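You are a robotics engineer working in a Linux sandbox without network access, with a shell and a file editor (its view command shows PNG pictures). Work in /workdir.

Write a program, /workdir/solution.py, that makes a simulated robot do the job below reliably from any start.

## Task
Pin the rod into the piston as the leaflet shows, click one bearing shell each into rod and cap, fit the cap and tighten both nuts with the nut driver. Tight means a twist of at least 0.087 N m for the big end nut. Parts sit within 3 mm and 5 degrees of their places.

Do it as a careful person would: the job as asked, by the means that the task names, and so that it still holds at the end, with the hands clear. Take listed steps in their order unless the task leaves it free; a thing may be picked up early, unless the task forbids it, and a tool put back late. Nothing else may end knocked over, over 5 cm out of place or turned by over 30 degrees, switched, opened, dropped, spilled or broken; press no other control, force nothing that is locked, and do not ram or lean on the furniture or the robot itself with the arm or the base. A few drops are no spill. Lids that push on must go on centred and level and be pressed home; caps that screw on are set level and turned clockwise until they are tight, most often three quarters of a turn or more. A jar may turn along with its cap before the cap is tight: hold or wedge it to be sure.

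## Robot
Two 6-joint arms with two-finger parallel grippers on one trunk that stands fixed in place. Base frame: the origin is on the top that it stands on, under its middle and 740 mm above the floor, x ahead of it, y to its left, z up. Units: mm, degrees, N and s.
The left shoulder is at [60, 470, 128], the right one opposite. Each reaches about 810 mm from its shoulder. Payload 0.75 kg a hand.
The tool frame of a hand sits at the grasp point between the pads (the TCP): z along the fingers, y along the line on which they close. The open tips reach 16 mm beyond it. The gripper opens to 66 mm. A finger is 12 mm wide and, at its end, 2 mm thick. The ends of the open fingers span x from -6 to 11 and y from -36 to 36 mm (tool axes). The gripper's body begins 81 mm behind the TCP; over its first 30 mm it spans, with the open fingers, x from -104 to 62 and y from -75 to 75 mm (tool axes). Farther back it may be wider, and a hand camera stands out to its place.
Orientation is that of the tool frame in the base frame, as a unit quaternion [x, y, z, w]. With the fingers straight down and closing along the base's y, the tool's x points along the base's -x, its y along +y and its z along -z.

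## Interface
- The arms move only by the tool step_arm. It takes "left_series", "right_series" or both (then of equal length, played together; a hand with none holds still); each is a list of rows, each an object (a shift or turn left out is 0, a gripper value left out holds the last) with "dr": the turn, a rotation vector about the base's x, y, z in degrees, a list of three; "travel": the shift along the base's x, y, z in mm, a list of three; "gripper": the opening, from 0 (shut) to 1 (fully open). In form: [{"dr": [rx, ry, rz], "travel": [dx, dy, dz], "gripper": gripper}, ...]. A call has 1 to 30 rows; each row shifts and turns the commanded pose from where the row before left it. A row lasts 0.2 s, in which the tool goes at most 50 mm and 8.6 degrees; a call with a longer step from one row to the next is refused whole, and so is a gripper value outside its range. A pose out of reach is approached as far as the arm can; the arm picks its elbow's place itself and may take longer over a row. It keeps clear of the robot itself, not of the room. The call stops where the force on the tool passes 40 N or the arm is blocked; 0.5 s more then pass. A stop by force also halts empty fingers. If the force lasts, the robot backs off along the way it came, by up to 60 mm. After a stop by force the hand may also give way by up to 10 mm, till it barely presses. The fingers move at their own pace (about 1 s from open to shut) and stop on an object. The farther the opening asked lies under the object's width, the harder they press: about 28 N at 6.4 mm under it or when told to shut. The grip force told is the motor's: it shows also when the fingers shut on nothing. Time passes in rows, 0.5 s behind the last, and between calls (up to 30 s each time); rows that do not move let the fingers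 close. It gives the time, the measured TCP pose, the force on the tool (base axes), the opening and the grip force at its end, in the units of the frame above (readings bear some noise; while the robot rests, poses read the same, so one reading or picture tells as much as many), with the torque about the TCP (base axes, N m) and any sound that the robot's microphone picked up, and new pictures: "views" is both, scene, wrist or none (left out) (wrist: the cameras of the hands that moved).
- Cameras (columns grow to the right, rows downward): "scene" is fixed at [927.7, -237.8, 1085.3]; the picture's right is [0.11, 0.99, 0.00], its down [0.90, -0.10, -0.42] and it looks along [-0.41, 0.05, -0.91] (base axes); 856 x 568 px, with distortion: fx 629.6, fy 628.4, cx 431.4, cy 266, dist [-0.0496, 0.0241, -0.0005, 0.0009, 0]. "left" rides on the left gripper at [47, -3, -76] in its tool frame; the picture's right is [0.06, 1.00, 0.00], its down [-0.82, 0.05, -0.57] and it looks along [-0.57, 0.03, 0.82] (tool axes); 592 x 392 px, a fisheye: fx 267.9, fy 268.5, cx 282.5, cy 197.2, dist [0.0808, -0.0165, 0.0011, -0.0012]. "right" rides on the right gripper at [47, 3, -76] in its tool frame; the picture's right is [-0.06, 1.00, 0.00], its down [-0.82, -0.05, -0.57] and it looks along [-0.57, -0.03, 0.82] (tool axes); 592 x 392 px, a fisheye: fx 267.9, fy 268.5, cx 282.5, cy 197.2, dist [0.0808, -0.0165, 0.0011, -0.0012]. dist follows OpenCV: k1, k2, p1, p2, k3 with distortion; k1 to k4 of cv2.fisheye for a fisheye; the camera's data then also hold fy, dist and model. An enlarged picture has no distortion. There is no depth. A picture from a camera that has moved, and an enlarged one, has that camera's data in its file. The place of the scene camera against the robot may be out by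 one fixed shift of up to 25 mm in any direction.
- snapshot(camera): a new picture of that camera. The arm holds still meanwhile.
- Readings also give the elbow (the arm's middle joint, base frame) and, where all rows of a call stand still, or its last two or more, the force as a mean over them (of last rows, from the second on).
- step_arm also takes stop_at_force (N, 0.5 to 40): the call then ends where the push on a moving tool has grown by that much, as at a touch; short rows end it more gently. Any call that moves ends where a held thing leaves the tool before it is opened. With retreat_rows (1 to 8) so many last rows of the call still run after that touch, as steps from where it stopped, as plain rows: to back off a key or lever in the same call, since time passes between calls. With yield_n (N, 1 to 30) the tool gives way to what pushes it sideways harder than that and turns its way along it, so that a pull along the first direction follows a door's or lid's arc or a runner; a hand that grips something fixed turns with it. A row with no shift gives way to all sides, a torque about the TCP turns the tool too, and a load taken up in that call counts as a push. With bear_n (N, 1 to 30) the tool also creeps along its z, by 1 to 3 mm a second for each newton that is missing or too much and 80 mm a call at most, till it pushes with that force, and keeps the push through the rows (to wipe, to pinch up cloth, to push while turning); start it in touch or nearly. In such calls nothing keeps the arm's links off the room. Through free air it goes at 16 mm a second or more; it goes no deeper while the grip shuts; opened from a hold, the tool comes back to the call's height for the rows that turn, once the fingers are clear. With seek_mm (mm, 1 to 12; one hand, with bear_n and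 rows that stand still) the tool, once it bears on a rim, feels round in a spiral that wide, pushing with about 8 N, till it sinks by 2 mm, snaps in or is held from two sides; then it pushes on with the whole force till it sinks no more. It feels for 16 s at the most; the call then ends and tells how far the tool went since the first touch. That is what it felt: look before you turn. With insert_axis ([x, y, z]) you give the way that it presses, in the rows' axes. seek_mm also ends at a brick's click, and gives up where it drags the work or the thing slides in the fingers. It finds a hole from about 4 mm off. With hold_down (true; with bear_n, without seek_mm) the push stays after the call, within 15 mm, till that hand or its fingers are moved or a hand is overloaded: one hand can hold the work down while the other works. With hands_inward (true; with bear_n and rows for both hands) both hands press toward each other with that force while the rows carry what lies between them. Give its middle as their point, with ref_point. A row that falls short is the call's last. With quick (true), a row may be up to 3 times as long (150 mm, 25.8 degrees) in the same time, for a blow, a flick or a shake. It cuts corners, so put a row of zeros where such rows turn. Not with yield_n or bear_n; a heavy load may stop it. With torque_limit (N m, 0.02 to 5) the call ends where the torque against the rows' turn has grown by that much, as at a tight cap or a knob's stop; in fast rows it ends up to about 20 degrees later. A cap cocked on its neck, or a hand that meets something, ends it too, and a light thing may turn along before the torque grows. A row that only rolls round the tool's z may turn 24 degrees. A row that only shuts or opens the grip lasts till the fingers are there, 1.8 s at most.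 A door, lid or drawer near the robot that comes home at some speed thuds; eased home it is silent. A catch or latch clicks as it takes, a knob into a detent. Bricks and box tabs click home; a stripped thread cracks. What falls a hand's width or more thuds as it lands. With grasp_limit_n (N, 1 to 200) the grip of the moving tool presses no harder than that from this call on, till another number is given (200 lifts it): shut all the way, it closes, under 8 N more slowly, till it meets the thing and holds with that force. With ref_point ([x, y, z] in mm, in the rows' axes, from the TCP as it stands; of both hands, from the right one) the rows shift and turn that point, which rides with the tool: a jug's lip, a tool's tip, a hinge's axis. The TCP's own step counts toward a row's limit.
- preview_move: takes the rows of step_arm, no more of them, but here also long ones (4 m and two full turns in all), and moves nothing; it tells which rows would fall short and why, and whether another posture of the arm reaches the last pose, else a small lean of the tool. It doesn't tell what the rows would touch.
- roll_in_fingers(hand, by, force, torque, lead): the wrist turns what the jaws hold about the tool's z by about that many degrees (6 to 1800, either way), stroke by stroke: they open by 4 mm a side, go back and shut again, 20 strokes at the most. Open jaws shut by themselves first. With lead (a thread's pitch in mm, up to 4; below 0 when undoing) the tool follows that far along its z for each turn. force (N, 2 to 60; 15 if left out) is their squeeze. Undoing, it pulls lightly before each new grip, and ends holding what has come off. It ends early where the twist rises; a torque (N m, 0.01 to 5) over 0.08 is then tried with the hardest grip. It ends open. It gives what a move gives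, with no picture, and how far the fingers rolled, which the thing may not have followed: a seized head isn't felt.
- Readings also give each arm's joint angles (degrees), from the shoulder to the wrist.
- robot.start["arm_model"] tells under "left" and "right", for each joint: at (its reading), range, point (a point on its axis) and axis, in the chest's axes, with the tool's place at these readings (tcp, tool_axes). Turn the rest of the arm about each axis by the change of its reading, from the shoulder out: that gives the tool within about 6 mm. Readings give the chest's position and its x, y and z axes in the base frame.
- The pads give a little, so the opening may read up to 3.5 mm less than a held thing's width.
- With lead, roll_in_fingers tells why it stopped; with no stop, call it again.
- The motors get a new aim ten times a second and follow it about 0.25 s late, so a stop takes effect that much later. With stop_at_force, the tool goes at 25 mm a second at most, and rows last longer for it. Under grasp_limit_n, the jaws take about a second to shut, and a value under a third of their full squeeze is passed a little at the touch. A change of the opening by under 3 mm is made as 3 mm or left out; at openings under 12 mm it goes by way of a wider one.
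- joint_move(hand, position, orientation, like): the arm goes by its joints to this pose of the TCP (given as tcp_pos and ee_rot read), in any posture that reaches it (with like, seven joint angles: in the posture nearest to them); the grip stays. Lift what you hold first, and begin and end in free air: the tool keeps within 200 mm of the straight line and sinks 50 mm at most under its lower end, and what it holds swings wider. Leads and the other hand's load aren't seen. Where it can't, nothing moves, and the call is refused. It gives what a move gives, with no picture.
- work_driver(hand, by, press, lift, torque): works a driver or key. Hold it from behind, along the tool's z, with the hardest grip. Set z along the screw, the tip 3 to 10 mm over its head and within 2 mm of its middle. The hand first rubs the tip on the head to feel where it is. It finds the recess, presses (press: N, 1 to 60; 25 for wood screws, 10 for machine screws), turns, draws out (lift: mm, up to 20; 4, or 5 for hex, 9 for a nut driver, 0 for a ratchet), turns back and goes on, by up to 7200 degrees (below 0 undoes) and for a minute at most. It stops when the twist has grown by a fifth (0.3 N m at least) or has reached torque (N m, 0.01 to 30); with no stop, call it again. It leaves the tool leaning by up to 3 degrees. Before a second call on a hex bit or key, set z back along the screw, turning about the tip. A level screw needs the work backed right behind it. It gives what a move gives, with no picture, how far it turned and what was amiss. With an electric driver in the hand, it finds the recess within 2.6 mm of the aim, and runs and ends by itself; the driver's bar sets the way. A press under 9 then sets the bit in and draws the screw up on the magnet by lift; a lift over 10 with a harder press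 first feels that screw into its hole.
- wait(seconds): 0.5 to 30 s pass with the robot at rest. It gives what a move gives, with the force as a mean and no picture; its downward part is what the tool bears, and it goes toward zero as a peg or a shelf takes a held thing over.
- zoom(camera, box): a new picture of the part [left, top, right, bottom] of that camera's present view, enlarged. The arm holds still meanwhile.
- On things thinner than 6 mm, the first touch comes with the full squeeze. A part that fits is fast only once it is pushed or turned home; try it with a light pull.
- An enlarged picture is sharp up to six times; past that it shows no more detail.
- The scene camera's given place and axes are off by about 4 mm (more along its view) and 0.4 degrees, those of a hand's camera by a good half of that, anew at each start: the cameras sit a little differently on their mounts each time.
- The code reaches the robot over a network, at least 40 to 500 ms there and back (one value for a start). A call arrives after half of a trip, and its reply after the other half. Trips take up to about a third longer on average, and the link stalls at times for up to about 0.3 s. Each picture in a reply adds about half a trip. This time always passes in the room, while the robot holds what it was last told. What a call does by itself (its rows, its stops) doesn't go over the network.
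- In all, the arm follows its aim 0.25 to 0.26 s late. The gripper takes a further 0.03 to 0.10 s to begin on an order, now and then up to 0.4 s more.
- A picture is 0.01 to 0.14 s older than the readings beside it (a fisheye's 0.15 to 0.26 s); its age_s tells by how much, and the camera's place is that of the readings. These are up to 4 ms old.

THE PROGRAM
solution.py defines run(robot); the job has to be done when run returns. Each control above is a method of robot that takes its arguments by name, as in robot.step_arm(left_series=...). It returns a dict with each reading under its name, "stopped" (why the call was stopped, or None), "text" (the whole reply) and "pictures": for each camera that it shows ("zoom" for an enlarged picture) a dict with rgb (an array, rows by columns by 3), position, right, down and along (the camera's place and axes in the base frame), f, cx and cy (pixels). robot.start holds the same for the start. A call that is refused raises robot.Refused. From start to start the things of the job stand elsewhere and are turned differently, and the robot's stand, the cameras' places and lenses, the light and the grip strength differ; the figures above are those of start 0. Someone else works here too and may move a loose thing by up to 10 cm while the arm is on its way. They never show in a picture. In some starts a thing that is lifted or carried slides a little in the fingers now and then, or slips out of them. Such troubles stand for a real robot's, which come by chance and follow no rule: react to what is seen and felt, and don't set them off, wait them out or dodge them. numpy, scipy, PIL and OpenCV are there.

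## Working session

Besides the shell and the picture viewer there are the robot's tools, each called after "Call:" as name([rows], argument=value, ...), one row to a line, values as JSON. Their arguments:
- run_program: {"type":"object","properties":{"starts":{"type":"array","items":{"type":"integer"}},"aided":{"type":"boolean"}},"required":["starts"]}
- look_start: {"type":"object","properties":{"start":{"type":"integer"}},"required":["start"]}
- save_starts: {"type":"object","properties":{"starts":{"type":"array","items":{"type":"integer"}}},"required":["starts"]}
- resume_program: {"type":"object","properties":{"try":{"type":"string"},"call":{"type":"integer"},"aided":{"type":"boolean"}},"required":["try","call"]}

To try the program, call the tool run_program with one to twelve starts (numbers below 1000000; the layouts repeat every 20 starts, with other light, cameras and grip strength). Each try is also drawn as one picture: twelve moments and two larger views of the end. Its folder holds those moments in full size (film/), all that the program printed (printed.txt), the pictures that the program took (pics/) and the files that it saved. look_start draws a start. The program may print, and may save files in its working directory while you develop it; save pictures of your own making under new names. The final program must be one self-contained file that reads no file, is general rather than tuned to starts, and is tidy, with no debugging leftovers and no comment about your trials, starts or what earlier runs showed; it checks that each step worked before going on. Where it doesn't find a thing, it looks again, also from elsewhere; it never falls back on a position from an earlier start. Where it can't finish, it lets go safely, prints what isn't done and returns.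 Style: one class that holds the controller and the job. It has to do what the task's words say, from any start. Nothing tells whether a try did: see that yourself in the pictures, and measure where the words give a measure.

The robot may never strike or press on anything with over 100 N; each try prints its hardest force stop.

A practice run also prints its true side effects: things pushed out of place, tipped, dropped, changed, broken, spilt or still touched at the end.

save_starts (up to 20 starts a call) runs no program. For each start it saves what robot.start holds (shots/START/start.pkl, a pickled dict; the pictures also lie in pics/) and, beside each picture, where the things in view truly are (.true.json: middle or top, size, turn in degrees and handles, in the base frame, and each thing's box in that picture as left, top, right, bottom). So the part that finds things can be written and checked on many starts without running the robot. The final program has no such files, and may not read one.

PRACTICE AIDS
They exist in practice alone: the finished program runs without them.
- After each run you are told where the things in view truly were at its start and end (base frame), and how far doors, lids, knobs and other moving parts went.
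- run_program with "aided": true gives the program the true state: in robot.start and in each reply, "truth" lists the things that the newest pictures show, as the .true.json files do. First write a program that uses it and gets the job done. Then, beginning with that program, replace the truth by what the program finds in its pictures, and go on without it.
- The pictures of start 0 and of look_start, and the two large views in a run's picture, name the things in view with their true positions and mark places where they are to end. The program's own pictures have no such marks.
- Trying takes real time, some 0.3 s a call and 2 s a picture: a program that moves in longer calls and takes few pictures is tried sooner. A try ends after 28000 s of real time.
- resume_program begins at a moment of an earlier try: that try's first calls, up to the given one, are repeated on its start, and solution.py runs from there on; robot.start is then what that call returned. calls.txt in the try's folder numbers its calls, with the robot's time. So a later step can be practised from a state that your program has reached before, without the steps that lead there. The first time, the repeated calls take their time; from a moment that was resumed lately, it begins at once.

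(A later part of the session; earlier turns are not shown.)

```bash
cd /workdir; cat src/a_geometry.py src/b_models.py
```

```text
import functools
import itertools
from types import SimpleNamespace as Record

import cv2
import numpy as np
from scipy.linalg import block_diag
from scipy.ndimage import maximum_filter
from scipy.spatial.transform import Rotation

X, Y, Z = np.eye(3)


# ---------------------------------------------------------------- poses

def pose(shift=(0, 0, 0), turn=(0, 0, 0)):
    """A 4 x 4 pose from a shift (mm) and a rotation vector (degrees)."""
    out = np.eye(4)
    out[:3, :3] = cv2.Rodrigues(np.radians(np.asarray(turn, float)))[0]
    out[:3, 3] = shift
    return out


def frame(origin, x, y, z):
    out = np.eye(4)
    out[:3] = np.array([x, y, z, origin], float).T
    return out


def inv(T):
    out = np.eye(4)
    out[:3, :3] = T[:3, :3].T
    out[:3, 3] = -T[:3, :3].T @ T[:3, 3]
    return out


def apply(T, points):
    return np.asarray(points, float) @ T[:3, :3].T + T[:3, 3]


def turn_of(T):
    """The rotation vector of a pose, in degrees."""
    return Rotation.from_matrix(T[:3, :3]).as_rotvec(degrees=True)


def twist_of(T):
    """The six numbers from which pose() makes T."""
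    return np.r_[T[:3, 3], turn_of(T)]


def unit(v):
    v = np.asarray(v, float)
    return v / np.maximum(np.linalg.norm(v, axis=-1, keepdims=True), 1e-12)


def norm(v):
    return float(np.linalg.norm(v))


# ---------------------------------------------------------------- shapes

def loft(rings, step=1.5, bare=(), crease=24):
    """A solid through rings of corners: its faces as triangles and points along its edges.

    Rings listed in bare give no edges; edges flatter than crease degrees count as outline only.
    """
    rings = np.array(rings, float)
    along = rings[-1].mean(0) - rings[0].mean(0)
    middle = rings[len(rings) // 2]
    if np.cross(middle, np.roll(middle, -1, 0)).sum(0) @ along < 0:
        rings = rings[:, ::-1]
    ahead = np.roll(rings, -1, 1)
    sides = unit(np.cross(ahead[1:] - rings[:-1], rings[1:] - ahead[:-1]))
    count = rings.shape[1]
    ends = [sign * unit(np.cross(rings[k], ahead[k]).sum(0)) for k, sign in ((0, -1), (-1, 1))]
    normals = np.concatenate([[np.tile(ends[0], (count, 1))], sides, [np.tile(ends[1], (count, 1))]])
    hubs = [np.tile(rings[k].mean(0), (count, 1)) for k in (0, -1)]
    triangles = np.concatenate([
        np.stack([rings[:-1], ahead[:-1], ahead[1:]], 2).reshape(-1, 3, 3),
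        np.stack([rings[:-1], ahead[1:], rings[1:]], 2).reshape(-1, 3, 3),
        np.stack([hubs[0], ahead[0], rings[0]], 1), np.stack([hubs[1], rings[-1], ahead[-1]], 1)])
    facing = np.concatenate([sides.reshape(-1, 3)] * 2 + [normals[0], normals[-1]])
    shown = [k for k in range(len(rings)) if k not in bare]
    edges = np.concatenate([
        np.stack([rings, ahead, normals[:-1], normals[1:]], 2)[shown].reshape(-1, 4, 3),
        np.stack([rings[:-1], rings[1:], sides, np.roll(sides, 1, 1)], 2).reshape(-1, 4, 3)])
    return edge_points(edges, step, crease, triangles, facing)


def edge_points(edges, step, crease, triangles=np.zeros((0, 3, 3)), facing=np.zeros((0, 3))):
    """A shape from edges given as start, end and the normals of the two faces that meet there."""
    counts = np.maximum(1, np.round(np.linalg.norm(edges[:, 1] - edges[:, 0], axis=1) / step)).astype(int)
    a, b, left, right = np.repeat(edges, counts, 0).transpose(1, 0, 2)
    share = np.concatenate([(np.arange(n) + 0.5) / n for n in counts])[:, None]
    return Record(points=a + (b - a) * share, tangents=unit(b - a), left=left, right=right,
                  sharp=(left * right).sum(1) < np.cos(np.radians(crease)),
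                  triangles=triangles, facing=facing)


def lift(outline, axis, height):
    """Flat corners as points in the plane at this height along axis 0, 1 or 2."""
    return np.insert(np.asarray(outline, float), axis, height, axis=1)


def prism(outline, axis, low, high, **options):
    return loft([lift(outline, axis, low), lift(outline, axis, high)], **options)


def rectangle(u0, u1, v0, v1):
    return np.array([(u0, v0), (u1, v0), (u1, v1), (u0, v1)], float)


def block(x0, x1, y0, y1, z0, z1, **options):
    return prism(rectangle(x0, x1, y0, y1), 2, z0, z1, **options)


def arc(radius, start=0, end=360, count=32, centre=(0, 0)):
    angles = np.radians(np.linspace(start, end, count, endpoint=abs(end - start) < 360))
    return np.c_[np.cos(angles), np.sin(angles)] * radius + centre


def lathe(profile, axis, centre=(0, 0), count=32, **options):
    """A turned solid from (radius, height) pairs."""
    return loft([lift(arc(r, count=count, centre=centre), axis, h) for r, h in profile], **options)


def marking(outline, axis, height, side, step=1.5):
    """A closed line on a face, such as the rim of a hole."""
    ring = lift(outline, axis, height)
    normal = np.tile(np.eye(3)[axis] * side, (len(ring), 1))
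    shape = edge_points(np.stack([ring, np.roll(ring, -1, 0), normal, normal], 1), step, 0)
    shape.sharp[:] = True
    return shape


def moved(T, shape):
    R = T[:3, :3].T
    return Record(points=apply(T, shape.points), tangents=shape.tangents @ R, left=shape.left @ R,
                  right=shape.right @ R, sharp=shape.sharp, triangles=apply(T, shape.triangles),
                  facing=shape.facing @ R)


def joined(shapes):
    return Record(**{key: np.concatenate([vars(s)[key] for s in shapes]) for key in vars(shapes[0])})


def trimmed(shape, keep):
    """The same solid with only some of its edge points."""
    return Record(**{key: value if key in ("triangles", "facing") else value[keep]
                     for key, value in vars(shape).items()})


# ---------------------------------------------------------------- pictures

def camera_pose(picture):
    T = frame(picture["position"], picture["right"], picture["down"], picture["along"])
    u, _, v = np.linalg.svd(T[:3, :3])
    T[:3, :3] = u @ v
    return T


def project(picture, points):
    """Pixels of points given in the camera's axes."""
    points = np.asarray(points, float).reshape(-1, 3)
    depth = np.maximum(points[:, 2:], 1e-3)
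    flat = points[:, :2] / depth
    k = picture.get("dist")
    if picture.get("model") == "fisheye":
        r = np.maximum(np.linalg.norm(flat, axis=1, keepdims=True), 1e-9)
        a = np.arctan(r)
        flat = flat / r * a * (1 + k[0] * a ** 2 + k[1] * a ** 4 + k[2] * a ** 6 + k[3] * a ** 8)
    elif k is not None:
        r2 = np.minimum((flat ** 2).sum(1, keepdims=True), 2.0)
        x, y = flat[:, :1], flat[:, 1:]
        flat = (flat * (1 + k[0] * r2 + k[1] * r2 ** 2 + k[4] * r2 ** 3)
                + np.c_[2 * k[2] * x * y + k[3] * (r2 + 2 * x * x), k[2] * (r2 + 2 * y * y) + 2 * k[3] * x * y])
    return flat * [picture["f"], picture.get("fy", picture["f"])] + [picture["cx"], picture["cy"]]


def rays(picture, pixels):
    """Unit directions, in the camera's axes, of pixels."""
    pixels = np.asarray(pixels, float).reshape(-1, 1, 2)
    K = np.array([[picture["f"], 0, picture["cx"]], [0, picture.get("fy", picture["f"]), picture["cy"]], [0, 0, 1]])
    k = np.asarray(picture.get("dist", np.zeros(5)), float)
    undo = cv2.fisheye.undistortPoints if picture.get("model") == "fisheye" else cv2.undistortPoints
    flat = undo(pixels, K, k).reshape(-1, 2)
    return unit(np.c_[flat, np.ones(len(flat))])


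def hidden(points, solids, slack=0.6):
    """Which points lie behind one of the solids, all given in the camera's axes."""
    distance = np.linalg.norm(points, axis=1)
    way = (points / distance[:, None]).astype(np.float32)
    out = np.zeros(len(points), bool)
    for triangles, facing in solids:
        offset = (triangles[:, 0] * facing).sum(1)
        front = (offset < -1e-6) & (triangles[:, :, 2].max(1) > 0)
        if not front.any():
            continue
        corners, facing, offset = triangles[front], facing[front], offset[front]
        centre = corners.reshape(-1, 3).mean(0)
        radius = np.linalg.norm(corners - centre, axis=2).max()
        near = np.nonzero(np.linalg.norm(np.cross(way, centre), axis=1) < radius)[0]
        walls = np.cross(corners, np.roll(corners, -1, 1))
        volume = (walls[:, 0] * corners[:, 2]).sum(1)
        walls = (walls * np.sign(volume)[:, None, None]).astype(np.float32)
        w = way[near]
        i, j = np.nonzero((w @ walls[:, 0].T > 0) & (w @ walls[:, 1].T > 0) & (w @ walls[:, 2].T > 0))
        reach = offset[j] / np.minimum((w[i] * facing[j]).sum(1), -1e-9)
        crossings = -np.sign(volume[j]) * (reach < distance[near[i]] - slack)
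        out[near] |= np.bincount(i, crossings, len(near)) > 0.5
    return out


def visible_edges(picture, camera, bodies, spacing=4.0):
    """For each (shape, pose), the numbers of its edge points that the picture should show."""
    height, width = picture["rgb"].shape[:2]
    back = inv(camera)
    local = [back @ T for _, T in bodies]
    solids = [(apply(L, s.triangles), s.facing @ L[:3, :3].T) for (s, _), L in zip(bodies, local)]
    out = []
    for (shape, _), L in zip(bodies, local):
        sight = unit(shape.points - inv(L)[:3, 3])
        a, b = (sight * shape.left).sum(1), (sight * shape.right).sum(1)
        index = np.nonzero((a * b < 0) | shape.sharp & (np.minimum(a, b) < 0))[0]
        points = apply(L, shape.points[index])
        pixels = project(picture, points)
        keep = ((points[:, 2] > 8) & (unit(points)[:, 2] > 0.47) & (pixels > 4).all(1)
                & (pixels < [width - 5, height - 5]).all(1)
                & (np.abs((sight[index] * shape.tangents[index]).sum(1)) < 0.97))
        index, points, pixels = index[keep], points[keep], pixels[keep]
        keep = ~hidden(points, solids)
        index, pixels = index[keep], pixels[keep]
        out.append(index[np.unique((pixels // spacing) @ [1, 4096], return_index=True)[1]])
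    return out


def edge_pixels(picture, L, shape, index):
    """Pixels and picture normals of a shape's edge points, at pose L in the camera's axes."""
    pixels = project(picture, apply(L, shape.points[index]))
    along = unit(project(picture, apply(L, shape.points[index] + 0.05 * shape.tangents[index])) - pixels)
    return pixels, np.c_[-along[:, 1], along[:, 0]]


def edge_image(picture):
    """The picture as the edge search reads it: dark tones lifted, lightly smoothed."""
    if "tones" not in picture:
        picture["tones"] = cv2.GaussianBlur(16 * np.sqrt(picture["rgb"].astype(np.float32) + 6), (0, 0), 0.7)
    return picture["tones"]


def edge_candidates(picture, pixels, normals, reach, count=4):
    """The strongest edges across each point: their offsets along the normal, and strengths."""
    offsets = np.arange(-reach - 2, reach + 3, dtype=np.float32)
    along = np.c_[normals[:, 1], -normals[:, 0]]
    profile = 0
    for side in (-2.0, -1.0, 0.0, 1.0, 2.0):
        at = ((pixels + side * along)[:, None] + offsets[None, :, None] * normals[:, None]).astype(np.float32)
        profile = profile + cv2.remap(edge_image(picture), at[..., 0], at[..., 1], cv2.INTER_LINEAR,
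                                      borderMode=cv2.BORDER_REPLICATE) / 5
    slope = np.sqrt(((profile[:, 2:] - profile[:, :-2]) ** 2).mean(2)) / 2
    before, at, after = slope[:, :-2], slope[:, 1:-1], slope[:, 2:]
    peaks = np.where((at >= before) & (at > after), at, 0)
    best = np.argsort(-peaks, 1)[:, :count]
    shift = (before - after) / np.minimum(2 * (before - 2 * at + after), -1e-6)
    return (np.take_along_axis(shift.clip(-0.5, 0.5), best, 1) + best - reach,
            np.take_along_axis(peaks, best, 1))


# ---------------------------------------------------------------- the things of the job
# The world is the board's frame: its origin lies on the table under the piston's axis, x runs along
# the wrist pin away from the robot and y along the board towards the nut driver.

BOARD_TOP, PIN_HEIGHT, ROD_LENGTH, STUD_Y, STUD_TOP, CAP_BOSS, NUT_HEIGHT = 15.0, 46.0, 120.0, 31.0, 31.0, 24.0, 9.0
HOMES = {"piston": (0, 0, 0), "rod": (-70, -160, 151.6), "pin": (60, -150, 34.5), "cap": (-70, 160, 48),
         "shell 1": (60, -270, 46.5), "shell 2": (-40, -270, 46.5), "driver": (20, 280, BOARD_TOP)}
LOADS = {"piston": (3.4, 33), "rod": (4.0, -52), "pin": (0.8, 0), "cap": (1.6, -14), "driver": (0.6, 55)}  # N, and at which z
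GROUND_BOXES = np.array([(-900, 900, -1200, 1200, -100, 0), (-170, 130, -340, 340, 0, BOARD_TOP)])


def both_sides(outline):
    outline = np.array(outline, float)
    return np.r_[outline, (outline * [-1, 1])[::-1]]


def mirrored(boxes, axis):
    """Boxes (x0, x1, y0, y1, z0, z1) together with their mirror images."""
    boxes = np.array(boxes, float).reshape(-1, 3, 2)
    images = boxes.copy()
    images[:, axis] = -boxes[:, axis, ::-1]
    return np.r_[boxes, images].reshape(-1, 6)


def shifted(boxes, x, y):
    return np.array(boxes, float).reshape(-1, 6) + [x, x, y, y, 0, 0]


def blind(shape):
    """A solid that only hides what lies behind it."""
    return trimmed(shape, np.zeros(len(shape.points), bool))


def model(shapes, boxes):
    """What a thing looks like, and the boxes that the hands keep out of."""
    return Record(shape=joined(shapes), boxes=np.array(boxes, float).reshape(-1, 6))


def board_model():
    def vee(width, mouth, top, bottom):
        return [(width, BOARD_TOP), (width, top), (mouth, top), (0, bottom), (-mouth, top), (-width, top),
                (-width, BOARD_TOP)]

    def at(name, *shapes):
        return moved(pose((*HOMES[name][:2], 0)), joined(shapes))

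    shapes = [prism(rectangle(-170, 130, -340, 340), 2, 0, 13.5, step=4, bare=(0,)),
              marking(rectangle(108.8, 125, -85, 85), 2, 15.2, 1, step=3), block(-46, 46, -56, 56, 15, 29)]
    for s in (-1, 1):
        shapes.append(prism(np.array([(40.2, 29), (56, 29), (56, 161), (44, 161), (40.2, 153)]) * [s, 1], 0, -22, 22))
        shapes += [prism(np.array([(11.2, 133), (22, 133), (22, 161), (15, 161), (11.2, 153)]) * [t, 1],
                         1, s * 32, s * 40.2) for t in (-1, 1)]
        shapes += [at("rod", block(-20.8, 20.8, s * 27.1, s * 39.7, 15, 129.3)),
                   at("pin", prism(vee(16.4, 8.3, 31, 23), 0, s * 12, s * 20))]
    shapes += [at("rod", block(-20.8, 20.8, -27.1, 27.1, 15, 42.7)), at("cap", block(-15.8, 15.8, -34.9, 34.9, 15, 18.3)),
               at("driver", block(-20, 20, -20, 20, 15, 45), marking(arc(8.65), 2, 45, 1))]
    shapes += [at(name, prism(vee(29.3, 21.2, 37, 16), 0, -6, 6)) for name in ("shell 1", "shell 2")]
    boxes = [[(-46, 46, -56, 56, 0, 29), (57, 63, 137, 143, 0, 20), (57, 63, 187, 193, 0, 20)],
             mirrored([(-22, 22, 40.2, 56, 0, 161), *mirrored([(11.2, 22, 32, 45, 133, 161)], 0)], 1),
             shifted([*mirrored([(-21, 21, 27, 40, 0, 130)], 1), (-21, 21, -40, 40, 0, 43)], *HOMES["rod"][:2]),
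             shifted(mirrored([(12, 20, -16.4, 16.4, 0, 31)], 0), *HOMES["pin"][:2]),
             shifted((-16, 16, -35, 35, 0, 19), *HOMES["cap"][:2]),
             shifted((-20, 20, -20, 20, 0, 45), *HOMES["driver"][:2])]
    boxes += [shifted((-6, 6, -29.3, 29.3, 0, 37), *HOMES[name][:2]) for name in ("shell 1", "shell 2")]
    return model(shapes, np.concatenate(boxes))


def piston_model():
    """It stands on its crown. A ring shuts the bore at -x, so the pin goes in from +x."""
    shapes = [lathe([(36, 15), (36, 30)], 2, count=48), marking(arc(7, centre=(0, PIN_HEIGHT)), 0, -28.8, -1)]
    for s in (-1, 1):
        shapes += [prism(both_sides([(18, 30), (15.8, 55), (8, 62)]), 0, s * 10.9, s * 29),
                   marking(arc(10.15, centre=(0, PIN_HEIGHT)), 0, s * 29, s),
                   marking(arc(9.1, centre=(0, PIN_HEIGHT)), 0, s * 10.9, -s),
                   prism(np.r_[arc(36, 50.3, 129.7, 11), arc(31.8, 136.3, 43.7, 11)] * [1, s], 2, 30, 67)]
        webs = joined([block(s * 20, s * 22.9, t * 15, t * 24.5, 30, 56) for t in (-1, 1)])
        shapes.append(trimmed(webs, (webs.points[:, 2] > 55.9) & (np.abs(np.abs(webs.points[:, 1]) - 19) < 3.5)))
    return model(shapes, [(-35, 35, -10, 10, 15, 30), (-30, 30, -20, 20, 15, 30),
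                          *mirrored([(10.9, 29, -16.5, 16.5, 15, 55), (10.9, 29, -11, 11, 15, 62),
                                     (20, 23, -25, 25, 15, 56)], 0),
                          *mirrored([(-23, 23, 22, 29, 15, 67), (-14, 14, 29, 36, 15, 67), (-20, 20, 29, 33, 15, 67)], 1)])


def rod_model():
    """Its origin is the middle of the big end; z runs along the studs and x along the bores."""
    big_end = np.r_[[(12, -40.1), (26.3, -21.7), (39, -21.7), (39, 0)], arc(23.5, 0, -180, 25),
                    [(-39, 0), (-39, -21.7), (-26.3, -21.7), (-12, -40.1)]]
    shapes = [prism(big_end, 0, -10, 10, step=1), prism(both_sides([(12, -40.1), (8.1, -106.9)]), 0, -7, 7),
              lathe([(15.5, -10), (15.5, 10)], 0, (0, -ROD_LENGTH), step=1)]
    for s in (-1, 1):
        shapes += [lathe([(3, 0), (3, STUD_TOP - 1), (2, STUD_TOP)], 2, (0, s * STUD_Y), 16, step=0.7, crease=50),
                   marking(arc(9.1, centre=(0, -ROD_LENGTH)), 0, s * 10, s)]
    return model(shapes, [(-10, 10, -15.5, 15.5, -135.5, -104.5), (-7, 7, -11, 11, -105, -40),
                          (-10, 10, -22, 22, -40, -22),
                          *mirrored([(-10, 10, 22, 39, -22, 0), (-3, 3, 28, 34, 0, STUD_TOP)], 1)])


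def cap_model():
    """Its origin is the middle of its bore; z points out of the split face."""
    arch = prism(np.r_[[(17.5, -29), (21.6, -24), (23.51, -24)], arc(23.5, 0, -180, 25),
                       [(-23.51, -24), (-21.6, -24), (-17.5, -29)]], 0, -10, 10, step=1)
    shapes = [trimmed(arch, (np.abs(arch.points[:, 1]) < 23.2) | (arch.points[:, 2] > -3))]
    for s in (-1, 1):
        boss = prism(both_sides([(10, 23.5), (10, 34.9), (5.9, 39)]) * [1, s], 2, -CAP_BOSS, 0, step=1)
        hole = arc(3.45, count=16, centre=(0, s * STUD_Y))
        shapes += [trimmed(boss, np.abs(boss.points[:, 1]) > 23.8), marking(hole, 2, 0, 1), marking(hole, 2, -CAP_BOSS, -1)]
    return model(shapes, [(-10, 10, -21, 21, -29, -22), *mirrored([(-10, 10, 21, 39, -CAP_BOSS, 0)], 1)])


def shell_model():
    """It lies in its frame as the cap does."""
    return model([prism(np.r_[arc(23.4, 0, -180, 25), arc(21.9, -180, 0, 25)], 0, -10.4, 10.4, step=1)],
                 [(-10.4, 10.4, -15, 15, -23.4, -21.9), *mirrored([(-10.4, 10.4, 17, 23.4, -16, 0)], 1)])


def pin_model():
    return model([lathe([(7.6, -28), (9, -25.75), (9, 25.75), (7.6, 28)], 0, step=1, crease=50)]
                 + [marking(arc(5.43), 0, s * 28, s) for s in (-1, 1)], (-28, 28, -9, 9, -9, 9))


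def hexagon(across, height):
    """Its flats face along x."""
    return lift(arc(across / np.sqrt(3), 30, 390, 6), 2, height)


def nut_model():
    return model([loft([hexagon(10, 0), hexagon(10, NUT_HEIGHT)], step=0.5),
                  marking(arc(3.1, count=24), 2, NUT_HEIGHT, 1, step=0.5)], (-5, 5, -5.5, 5.5, 0, NUT_HEIGHT))


def driver_model():
    """Its origin is the mouth of the socket; z runs up to the handle."""
    return model([loft([hexagon(22, 39), hexagon(27.7, 43.6), hexagon(27.7, 93.5), hexagon(22, 98)], crease=50),
                  lathe([(4, 14), (4, 39)], 2), lathe([(7.5, 0), (7.5, 14)], 2, step=1)],
                 [(-14, 14, -15.5, 15.5, 39, 98), (-7.5, 7.5, -7.5, 7.5, 0, 39)])


def leaflet_model():
    """Its frame lies in its face: the origin is the middle of the foot edge and z runs up the page."""
    card = block(-2, 0, -210, 210, 0, 304, step=6)
    return model([trimmed(card, card.points[:, 0] > -0.5), marking(rectangle(-202, 202, 7, 273), 0, 0.1, 1, step=8)],
                 [(-8, 0, -210, 210, 0, 304), (-90, 0, -210, 210, 0, 130)])


LEAFLET_LEAN = pose((96, 0, 1), (0, -29.5, 0))


# ---------------------------------------------------------------- the hand, in the tool's axes

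PAD = np.array([3.3, 0, 16.1])
FINGER_SECTIONS = [(16.1, -1.6, 8.2, 0, 0.8), (0, -7.3, 11.3, 1.7, 7.1), (-25, -16.4, 16.4, 4.3, 19.7),
                   (-40, -21.8, 19, 5.8, 26), (-46, -24, 24, 6.4, 42), (-76, -30, 22, 9, 42)]
FINGER_EDGES = [((8.23, 0.05, 16.43), (-1.6, -0.19, 15.83)), ((-1.6, -0.19, 15.83), (-19.2, 4.72, -32.8)),
                ((9.48, -0.06, 13.9), (15.86, 17.55, -20.9)), ((1.7, 1.9, -2.2), (-10.5, 5.24, -36.3)),
                ((2.1, 1.86, -1.8), (6.01, 4.0, -22.6)), ((9.0, 0.5, 12.3), (15.3, 4.08, -20.9))]
PALM_BOXES = np.array([(-22, 22, -76, 76, -111, -76), (34, 63, -17, 17, -98, -66), (-119, -60, -28, 28, -146, -89),
                       (-62, 36, -26, 26, -200, -105)], float)
CAMERA_MOUNTS = {"left": pose((47.1, -2.8, -75.5), (-28.07, -26.4, 83.6)),
                 "right": pose((46.94, 2.83, -76.07), (-26.84, -28.52, 90.2))}


def finger_rings(gap, side):
    return np.array([lift(rectangle(x0, x1, side * (gap / 2 + y0), side * (gap / 2 + y1)), 2, z)
                     for z, x0, x1, y0, y1 in FINGER_SECTIONS])


def hand_boxes(gap):
    fingers = [(b[1], b[2], gap / 2 + a[3], gap / 2 + b[4], b[0], a[0])
               for a, b in zip(FINGER_SECTIONS, FINGER_SECTIONS[1:])]
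    return np.r_[PALM_BOXES, mirrored(fingers, 1)]


@functools.cache
def hand_shape(gap):
    """The hand as something that hides things."""
    return blind(joined([loft(finger_rings(gap, s) * [1.04, 1, 1] + [0, 0, 0.6], step=99) for s in (-1, 1)]
                        + [block(*box, step=99) for box in PALM_BOXES[[0, 2, 3]]]))


def finger_lines(gap):
    """The edges of the fingers that the hand's own camera always sees."""
    lines = np.array([(np.array(line) + [0, gap / 2, 0]) * [1, s, 1] for line in FINGER_EDGES for s in (-1, 1)])
    shape = edge_points(np.concatenate([lines, np.tile(X, (len(lines), 2, 1))], 1), 1.0, 0)
    shape.left = shape.right = unit(CAMERA_MOUNTS["left"][:3, 3] - shape.points)
    shape.sharp[:] = True
    return shape
```

```bash
cd /workdir; cat src/c_fit.py src/d_arm.py
```

```text
# ---------------------------------------------------------------- fitting things to pictures
# Things form a tree: each has a pose in the frame of its parent (None is the world) and a shape. A view
# is a picture with the name of what carries its camera and the camera's pose on that.

def lineage(things, name):
    return [] if name is None else [name] + lineage(things, things[name].parent)


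def world_pose(things, name):
    return functools.reduce(np.matmul, [things[n].pose for n in lineage(things, name)[::-1]], np.eye(4))


def spread(shift, turn):
    """A covariance from the doubts in mm and in degrees, each one number or three."""
    return np.diag(np.r_[np.broadcast_to(shift, 3), np.broadcast_to(turn, 3)].astype(float) ** 2)


def carried(T):
    """The matrix that turns a small twist in a frame into the same move, told in the frame T of it."""
    R = T[:3, :3].T
    out = np.kron(np.eye(2), R)
    out[:3, 3:] = R @ np.cross(np.eye(3), T[:3, 3]).T * np.pi / 180
    return out


def edge_rows(views, things, free, used, spacing):
    """For each view, the model edges that it should show and how they move with the free things."""
    names = [name for name in things if things[name].shape is not None]
    places = {name: world_pose(things, name) for name in things}
    out = []
    for view in views:
        camera = places[view.carrier] @ view.mount
        bodies = [(things[n].shape if n in used else blind(things[n].shape), places[n]) for n in names]
        rows = []
        for name, index in zip(names, visible_edges(view.picture, camera, bodies, spacing)):
            if not len(index):
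                continue
            shape, L = things[name].shape, inv(camera) @ places[name]
            pixels, normals = edge_pixels(view.picture, L, shape, index)
            local, points = apply(L, shape.points[index]), apply(places[name], shape.points[index])
            slope = np.stack([((project(view.picture, local + 0.01 * e) - pixels) * normals).sum(1) * 100
                              for e in camera[:3, :3]], 1)
            J = [np.zeros((len(index), 0))]
            for mover in free:
                sign = (mover in lineage(things, name)) - (mover in lineage(things, view.carrier))
                R, arm = places[mover][:3, :3], points - places[mover][:3, 3]
                J += [sign * slope @ R, sign * np.cross(arm, slope) @ R * np.pi / 180]
            rows.append((pixels, normals, np.concatenate(J, 1), np.full(len(index), name, object)))
        if rows:
            out.append((view.picture, *map(np.concatenate, zip(*rows))))
    return out


def edge_evidence(rows, reach):
    """The edges found near the model's: offsets, how good each is, the Jacobian and the owners."""
    found = [edge_candidates(picture, pixels, normals, reach, 3 + reach // 8) for picture, pixels, normals, _, _ in rows]
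    offsets, strength = map(np.concatenate, zip(*found))
    quality = np.minimum(strength / 3.5, 1) ** 2 * (strength / np.maximum(strength.max(1, keepdims=True), 1e-6)) ** 0.3
    return offsets, quality, np.concatenate([r[3] for r in rows]), np.concatenate([r[4] for r in rows])


def settle_on_edges(offsets, quality, J, starts, widths, pull, stiffness):
    """Robust fits from several starts at once, against a prior at pull: moves, scores and precisions."""
    x, every = starts, np.arange(len(J))
    outer = (J[:, :, None] * J[:, None, :]).reshape(len(J), -1)
    offsets, quality = offsets.astype(np.float32), quality.astype(np.float32)
    for share in (0.5, 0.3, 0.2, 0.12, 0.07, 0.03, 0, 0):
        scale = np.maximum(share * widths, 1.1).astype(np.float32)
        miss = (offsets - (x @ J.T).astype(np.float32)[:, :, None]) / scale[:, None]
        weight = quality / (1 + miss * miss) ** 2
        chosen = weight.argmax(2)
        weight = weight.max(2)
        trust = weight / (3 * scale ** 2)
        precision = (trust @ outer).reshape(len(x), J.shape[1], -1) + stiffness
        x = np.linalg.solve(precision, ((trust * offsets[every, chosen]) @ J + stiffness @ pull)[..., None])[..., 0]
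    return x, weight.sum(1) / 2 - ((x - pull) @ stiffness * (x - pull)).sum(1) / 2, precision


def fit(views, things, free, prior, used, seed=0, tries=40):
    """Fits the free things to the pictures' edges; prior is the covariance of their twists, each in its own frame.

    Only the edges of the used things count, and a seed above 0 begins at a random place. Returns the poses, their
    twists and covariance, a score and, for each used thing, the share and the number of edge points that met an edge.
    """
    stiffness, doubt, dice = np.linalg.inv(prior), prior, np.random.default_rng(seed)
    expected = {name: things[name].pose for name in free}
    things = {name: Record(**vars(thing)) for name, thing in things.items()}
    result = Record(covariance=prior, score=0.0, match={})
    if seed:
        doubt = prior / 2
        for name, twist in zip(free, dice.multivariate_normal(np.zeros(len(prior)), prior).reshape(-1, 2, 3)):
            things[name].pose = things[name].pose @ pose(*twist)
    for _ in range(5):
        rows = edge_rows(views, things, free, used, 4.0)
        if not rows:
            break
        J = np.concatenate([r[3] for r in rows])
        widths = np.sqrt((J @ doubt * J).sum(1))
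        reach = int(np.clip(2.5 * np.percentile(widths, 80), 4, 48))
        offsets, quality, J, owners = edge_evidence(rows, reach)
        pull = np.concatenate([twist_of(inv(things[name].pose) @ expected[name]) for name in free])
        starts = dice.multivariate_normal(np.zeros(len(pull)), doubt, tries if reach > 5 else 1, check_valid="ignore")
        starts[0] = 0
        moves, scores, precisions = settle_on_edges(offsets, quality, J, starts, widths, pull, stiffness)
        best = scores.argmax()
        for k, name in enumerate(free):
            things[name].pose = things[name].pose @ pose(*moves[best, 6 * k:6 * k + 6].reshape(2, 3))
        met = ((np.abs(offsets - (J @ moves[best])[:, None]) < 1.3) & (quality > 0.25)).any(1)
        result = Record(covariance=np.linalg.inv(precisions[best]), score=float(scores[best]),
                        match={name: (float(met[owners == name].mean()), int(met[owners == name].sum()))
                               for name in set(owners)})
        if reach <= 6 and np.percentile(np.abs(J @ moves[best]), 90) < 1.5:
            break
        doubt = 0.05 * doubt + 0.05 * np.outer(moves[best], moves[best]) + result.covariance
    result.poses = {name: things[name].pose for name in free}
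    result.twists = np.concatenate([twist_of(inv(expected[name]) @ things[name].pose) for name in free])
    return result


def edge_maps(picture, tolerance):
    """For eight directions, how clearly an edge with that normal passes near each pixel."""
    tones = edge_image(picture)
    gx, gy = (cv2.Sobel(tones, cv2.CV_32F, *order) / 8 for order in ((1, 0), (0, 1)))
    xx, xy, yy = (cv2.GaussianBlur(p.mean(2), (0, 0), 1) for p in (gx * gx, gx * gy, gy * gy))
    maps = []
    for angle in np.arange(8) * np.pi / 8:
        c, s = np.float32([np.cos(angle), np.sin(angle)])
        power = np.maximum(c * c * xx + 2 * c * s * xy + s * s * yy, 0)
        edge = np.minimum(np.sqrt(power) / 6, 1) * (power / (xx + yy + 0.5)) ** 5
        edge = cv2.GaussianBlur(cv2.dilate(edge, np.ones((2 * tolerance + 1,) * 2)), (0, 0), 0.6 * tolerance + 0.3)
        edge = edge - 0.7 * cv2.blur(edge, (12 * tolerance + 13,) * 2)
        edge[[0, -1]], edge[:, [0, -1]] = 0, 0
        maps.append(edge)
    return np.array(maps)


def search_plane(picture, camera, shape, base, xs, ys, yaws, tolerance, count, covers=(), points=200):
    """The best few places for a shape that stands at pose(x, y, yaw) @ base, in a picture without distortion."""
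    maps = edge_maps(picture, tolerance)
    height, width = maps.shape[1:]
    K = np.array([[picture["f"], 0, picture["cx"]], [0, picture.get("fy", picture["f"]), picture["cy"]], [0, 0, 1]])
    grid = np.stack(np.meshgrid(xs, ys, [0]), -1).reshape(-1, 3).astype(float)
    middle = grid.mean(0)
    offsets = ((grid - middle) @ camera[:3, :3] @ K.T).astype(np.float32)
    everywhere = dict(picture, rgb=np.zeros((9999, 9999, 0)), cx=5000, cy=5000)
    scores = []
    for yaw in yaws:
        T = pose(middle, (0, 0, yaw)) @ base
        index = visible_edges(everywhere, camera, [(shape, T), *covers], 2.0 * tolerance)[0]
        index = index[::len(index) // points + 1]
        normals = edge_pixels(picture, inv(camera) @ T, shape, index)[1]
        bins = np.round(np.arctan2(normals[:, 1], normals[:, 0]) * 8 / np.pi).astype(int) % 8
        u, v, w = (apply(inv(camera) @ T, shape.points[index]) @ K.T).astype(np.float32).T[:, :, None] + offsets.T[:, None]
        w = np.maximum(w, 1)
        column, row = (u / w + 0.5).clip(0, width - 1).astype(int), (v / w + 0.5).clip(0, height - 1).astype(int)
        scores.append(maps[bins[:, None], row, column].sum(0) / max(len(index), 1))
    scores = np.array(scores).reshape(len(yaws), len(ys), len(xs))
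    peaks = np.argwhere(scores == maximum_filter(scores, 5))
    peaks = peaks[np.argsort(-scores[tuple(peaks.T)])[:count]]
    return [(pose((xs[i], ys[j], 0), (0, 0, yaws[k])) @ base, float(scores[k, j, i])) for k, j, i in peaks]


def brass_spots(picture, camera, height):
    """The places at this height where something small and brass coloured shows, the clearest first."""
    red, green, blue = np.log(picture["rgb"].astype(np.float32) + 10).transpose(2, 0, 1)
    brass = green - blue - 2 * np.maximum(red - green - 0.38, 0) - np.maximum(green - red, 0)
    grid = np.stack(np.meshgrid(np.arange(-300, 230, 1.5), np.arange(-460, 460, 1.5), [height]), -1)[:, :, 0]
    local = apply(inv(camera), grid)
    pixels = project(picture, local).reshape(*grid.shape[:2], 2).astype(np.float32)
    pixels[unit(local)[..., 2] < 0.5] = -9
    flat = cv2.remap(brass, pixels, None, cv2.INTER_LINEAR, borderMode=cv2.BORDER_REPLICATE)
    flat = cv2.GaussianBlur(flat, (0, 0), 1.5)
    score = flat - cv2.morphologyEx(flat, cv2.MORPH_OPEN, cv2.getStructuringElement(cv2.MORPH_ELLIPSE, (17, 17)))
    score = np.minimum(score, flat - np.median(flat[90:520, 90:280]))
    score[((pixels < 2) | (pixels > np.array(picture["rgb"].shape[1::-1]) - 3)).any(2)] = 0
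    peaks = (score == maximum_filter(score, 11)) & (score > 0.12)
    return sorted(zip(score[peaks], grid[peaks]), key=lambda spot: -spot[0])


def straightened(picture):
    """The scene picture without its lens distortion."""
    K = np.array([[picture["f"], 0, picture["cx"]], [0, picture.get("fy", picture["f"]), picture["cy"]], [0, 0, 1]])
    flat = {key: value for key, value in picture.items() if key not in ("dist", "model", "tones")}
    return dict(flat, rgb=cv2.undistort(np.ascontiguousarray(picture["rgb"]), K, np.array(picture.get("dist", np.zeros(5)))))


# ---------------------------------------------------------------- the arms
# A posture is six joint angles in degrees, told as for the right arm. Functions of postures take any number of them.

SIDES = ("left", "right")
OTHER = {"left": "right", "right": "left"}
SHOULDERS = {"left": np.array([60.0, 470, 128]), "right": np.array([60.0, -470, 128])}
ELBOW, FOREARM, HAND_LENGTH = np.array([60.0, 0, 300]), 300.0, 199.7
JOINT_RANGE = np.array([(-150, 150), (-95, 64), (33, 165), (-168, 168), (12, 112), (-168, 168)], float)
JOINT_SIGNS = {"left": np.array([-1, 1, 1, -1, 1, -1]), "right": np.ones(6)}
LEVERS = np.array([9, 9, 7, 3, 4, 2.0])
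COMPLIANCE = np.array([0.55, 0.2, 0.18, 0.73, 0.39, 2.6])
ARM_BOXES = [np.array([(-20, 20, -20, 20, 60, 280), (-25, 90, -35, 35, 270, 335)], float),
             np.array([(-25, 25, -25, 25, 0, 170), (-32, 32, -32, 32, 170, 320)], float)]
ROOM_BOXES = np.array([(-70, 70, -70, 70, 0, 900), (-300, 480, -1100, -640, 0, 320)], float)
FOOT_BOXES = np.array([(-100, 100, -100, 100, -128, -90), (-55, 55, -55, 55, -90, 45)], float)


def spin(axis, angles):
    """Poses that are turned about axis 0, 1 or 2, one for each angle."""
    c, s = np.cos(np.radians(angles)), np.sin(np.radians(angles))
    i, j = (axis + 1) % 3, (axis + 2) % 3
    out = np.zeros(np.shape(c) + (4, 4)) + np.eye(4)
    out[..., i, i], out[..., i, j], out[..., j, i], out[..., j, j] = c, -s, s, c
    return out


def links(side, posture):
    """The poses of upper arm, forearm and tool in the base frame."""
    q = np.asarray(posture, float).T
    upper = pose(SHOULDERS[side]) @ spin(2, q[0]) @ spin(1, q[1])
    fore = upper @ pose(ELBOW) @ spin(1, q[2])
    return upper, fore, fore @ pose(FOREARM * Z) @ spin(2, q[3]) @ spin(1, q[4]) @ spin(2, q[5]) @ pose(HAND_LENGTH * Z)


def tool_pose(side, posture):
    return links(side, posture)[2]


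def jacobian(side, posture):
    """The tool's twist, in its own axes, for a degree of each joint."""
    back = inv(tool_pose(side, posture))
    return np.array([twist_of(back @ T) * 100 for T in tool_pose(side, posture + 0.01 * np.eye(6))]).T


def posture_for(side, T):
    """The posture that gives the tool this pose in the base frame, with a straight elbow where it is too far."""
    x, y, z = (T[..., :3, 3] - HAND_LENGTH * T[..., :3, 2] - SHOULDERS[side]).T
    upper, offset = norm(ELBOW), np.degrees(np.arctan2(ELBOW[0], ELBOW[2]))
    bend = np.arccos(np.clip((x * x + y * y + z * z - upper ** 2 - FOREARM ** 2) / (2 * upper * FOREARM), -1, 1))
    lean = np.arctan2(np.hypot(x, y), z) - np.arctan2(FOREARM * np.sin(bend), upper + FOREARM * np.cos(bend))
    heading, lean, bend = np.degrees([np.arctan2(y, x), lean, bend])
    W = spin(1, -lean - bend) @ spin(2, -heading) @ T
    wrist = np.degrees([np.arctan2(W[..., 1, 2], W[..., 0, 2]), np.arccos(W[..., 2, 2].clip(-1, 1)),
                        np.arctan2(W[..., 2, 1], -W[..., 2, 0])])
    return np.array([heading, lean - offset, bend + offset, *wrist]).T


def joint_room(posture):
    """How many degrees the nearest joint is from the end of its range."""
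    return np.minimum(posture - JOINT_RANGE[:, 0], JOINT_RANGE[:, 1] - posture).min(-1)


def sag(posture):
    """How far the joints hang beyond their command under the arm's weight."""
    upper, fore, tool = (T[..., :3, :3] for T in links("right", posture))
    hand, across = tool @ [-0.1, 0, 1], upper[..., 1]
    axes = Z, across, across, fore[..., 2], unit(np.cross(fore[..., 2], tool[..., 2])), tool[..., 2]
    loads = (hand, upper @ [0.21, 0, 0.83] + 0.56 * fore[..., 2] + 0.13 * hand, 0.44 * fore[..., 2] + 0.09 * hand,
             0.43 * hand, 0.23 * hand, 1.7 * hand)
    return np.stack([np.cross(load, axis)[..., 2] for axis, load in zip(axes, loads)], -1)


def slack(posture, moves):
    """How far the command has to lead each joint to get it through its friction, on moves of this size."""
    full = [0.15, 0.28, 0.48, 0.19, 0.23, 0.18] + np.abs(sag(posture)) * [0, 0.5, 0, 0.2, 0, 0]
    return full - [-0.02, 0.12, 0.16, 0.16, 0.15, 0.1] * np.exp(-np.abs(moves) / [0.15, 0.2, 0.3, 0.3, 0.3, 0.3])


def give(side, posture, force, point=PAD):
    """How far the joints give under a force, told in the tool's axes, on a point of the tool."""
    return COMPLIANCE * (jacobian(side, posture).T @ np.r_[force * 0.0573, np.cross(point, force) / 1000])


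def read_pose(reply, side):
    return pose(reply[side + "_tcp_pos"], Rotation.from_quat(reply[side + "_ee_rot"]).as_rotvec(degrees=True))


def read_posture(reply, side):
    """The joint readings, made finer by the reading of the tool's pose."""
    q = np.delete(np.array(reply[side + "_joint angles"], float), 2) * JOINT_SIGNS[side]
    weights = 1 / np.array([0.1, 0.1, 0.1, 0.04, 0.04, 0.04])
    miss = twist_of(inv(tool_pose(side, q)) @ read_pose(reply, side))
    return q + np.linalg.lstsq(np.r_[jacobian(side, q) * weights[:, None], np.eye(6) / 0.04],
                               np.r_[miss * weights, np.zeros(6)], rcond=None)[0]


# ---------------------------------------------------------------- keeping clear

def box_points(boxes, step):
    """Points all over the faces of boxes."""
    out = []
    for box in boxes:
        grid = np.stack(np.meshgrid(*[np.linspace(a, b, int((b - a) / step) + 2) for a, b in box.reshape(3, 2)]), -1)
        grid = grid.reshape(-1, 3)
        out.append(grid[np.isclose(np.repeat(grid, 2, 1), box).any(1)])
    return np.concatenate(out)


def bundled(points, pads, size=16):
    """A body of points, each with a padding, sorted into small bundles that can be passed over when far."""
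    groups = [np.arange(len(points))]
    while max(map(len, groups)) > size:
        group = groups.pop(int(np.argmax([len(g) for g in groups])))
        groups += np.array_split(group[np.argsort(points[group, np.ptp(points[group], axis=0).argmax()])], 2)
    index = np.array([np.resize(g, size) for g in groups])
    points, pads = points[index].astype(np.float32), np.broadcast_to(pads, len(points))[index].astype(np.float32)
    centres = points.mean(1)
    return Record(points=points, pads=pads, centres=centres,
                  radii=(np.linalg.norm(points - centres[:, None], axis=2) + pads).max(1))


@functools.cache
def hand_body(gap):
    """The hand, padded the more the farther from the fingertips."""
    heights = np.r_[16.1, 13:-10:-3, -12:-77:-6]
    sections = np.array(FINGER_SECTIONS)[::-1]
    sections = np.array([heights] + [np.interp(heights, sections[:, 0], sections[:, k]) for k in range(1, 5)]).T
    points = [box_points([np.array([x0, x1, gap / 2 + y0, gap / 2 + y1, z, z])], 4 if z > -12 else 9)
              for z, x0, x1, y0, y1 in sections]
    points = np.unique(np.concatenate(points), axis=0)
    points = np.r_[points, points * [1, -1, 1], box_points(PALM_BOXES, 16)]
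    return bundled(points, 0.045 * (PAD[2] - points[:, 2]))


ARM_BODIES = [bundled(box_points(boxes, 22), 8.0) for boxes in ARM_BOXES]


def obstacles(placed):
    """(pose, boxes) pairs as the ways into each box's own frame and its half sizes."""
    boxes = [(T, box.reshape(3, 2)) for T, some in placed for box in np.asarray(some, float).reshape(-1, 6)]
    return Record(back=np.array([inv(T @ pose(box.mean(1))) for T, box in boxes], np.float32)[:, :3],
                  half=np.array([np.ptp(box, axis=1) / 2 for _, box in boxes], np.float32))


def box_distance(points, half):
    beyond = np.abs(points) - half
    outside = np.maximum(beyond, 0)
    inside = np.minimum(np.maximum(np.maximum(beyond[..., 0], beyond[..., 1]), beyond[..., 2]), 0)
    return np.sqrt(np.einsum("...i,...i", outside, outside)) + inside


def clearance(poses, body, boxes, far):
    """How near a body comes to the boxes at each of its poses, up to the distance far."""
    local = boxes.back @ poses.reshape(-1, 1, 4, 4).astype(np.float32)
    out = np.full(len(local), float(far))
    middle = body.centres.mean(0)
    size = (np.linalg.norm(body.centres - middle, axis=1) + body.radii).max()
    n, b = np.nonzero(box_distance(local[..., :3] @ middle + local[..., 3], boxes.half) < size + far)
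    R, shift, half = local[n, b, :, :3].transpose(0, 2, 1), local[n, b, None, :, 3], boxes.half[b, None]
    k, c = np.nonzero(box_distance(body.centres @ R + shift, half) < body.radii + far)
    np.minimum.at(out, n[k], (box_distance(body.points[c] @ R[k] + shift[k], half[k]) - body.pads[c]).min(1))
    return out


OWN_FOREARM = obstacles([(np.eye(4), (-25, 25, -25, 25, 0, 215))])


def arm_clearance(side, postures, base, boxes, far):
    """How near the links of an arm on this base come to the boxes, or its hand to them."""
    upper, fore, tool = links(side, np.atleast_2d(postures))
    return np.min([clearance(base @ upper, ARM_BODIES[0], boxes, far), clearance(base @ fore, ARM_BODIES[1], boxes, far),
                   clearance(np.linalg.solve(fore, tool), hand_body(66), OWN_FOREARM, max(far - 20, 0)) + 20], 0)


def between(a, b, step):
    """Postures from a to b, without a, about step mm apart."""
    return np.linspace(a, b, int(norm((b - a) * LEVERS) / step) + 2)[1:]


def plan_path(start, goal, room, margin):
    """Postures between which the arm can go straight and keep the margin (less near ends that have less), or None."""
    ends = np.array([start, goal])
    have = room(ends) - 0.5
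    dice = np.random.default_rng(0)

    def free_part(a, b):
        way = between(a, b, 14)
        away = np.linalg.norm((way[:, None] - ends) * LEVERS, axis=2)
        good = room(way) >= np.minimum(margin, (have + 0.15 * np.maximum(away - 25, 0)).min(1))
        return way if good.all() else way[:good.argmin()]

    def free(a, b):
        way = free_part(a, b)
        return len(way) and np.allclose(way[-1], b)

    def grow(tree, aim):
        near = min(tree, key=lambda path: norm((path[-1] - aim) * LEVERS))
        way = free_part(near[-1], aim)
        arrived = len(way) and np.allclose(way[-1], aim)
        if len(way) > 2 or arrived:
            tree.append(near + [way[-1 if arrived else -2]])
        return arrived

    trees = [[start]], [[goal]]
    path = [start, goal] if free(start, goal) else None
    for count in range(400 * (path is None)):
        tree, other = trees[count % 2], trees[1 - count % 2]
        aim = start + (goal - start) * dice.random() + dice.normal(size=6) * (40 + count) / np.sqrt(LEVERS * 3)
        aim = (aim - [0, 15, 0, 0, 0, 0]).clip(*JOINT_RANGE.T)
        grow(tree, aim)
        if len(tree) > 1 and grow(other, tree[-1][-1]):
            path = trees[0][-1] + trees[1][-1][-2::-1]
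            break
    for _ in range(30 * (path is not None and len(path) > 2)):
        i, j = np.sort(dice.choice(len(path) - 1, 2, replace=False))
        a, b = (path[k] + (path[k + 1] - path[k]) * share
                for k, share in zip((i, j), dice.uniform(-0.3, 1.3, 2).clip(0, 1)))
        if free(a, b):
            path = path[:i + 1] + [a, b] + path[j + 1:]
    return path
```

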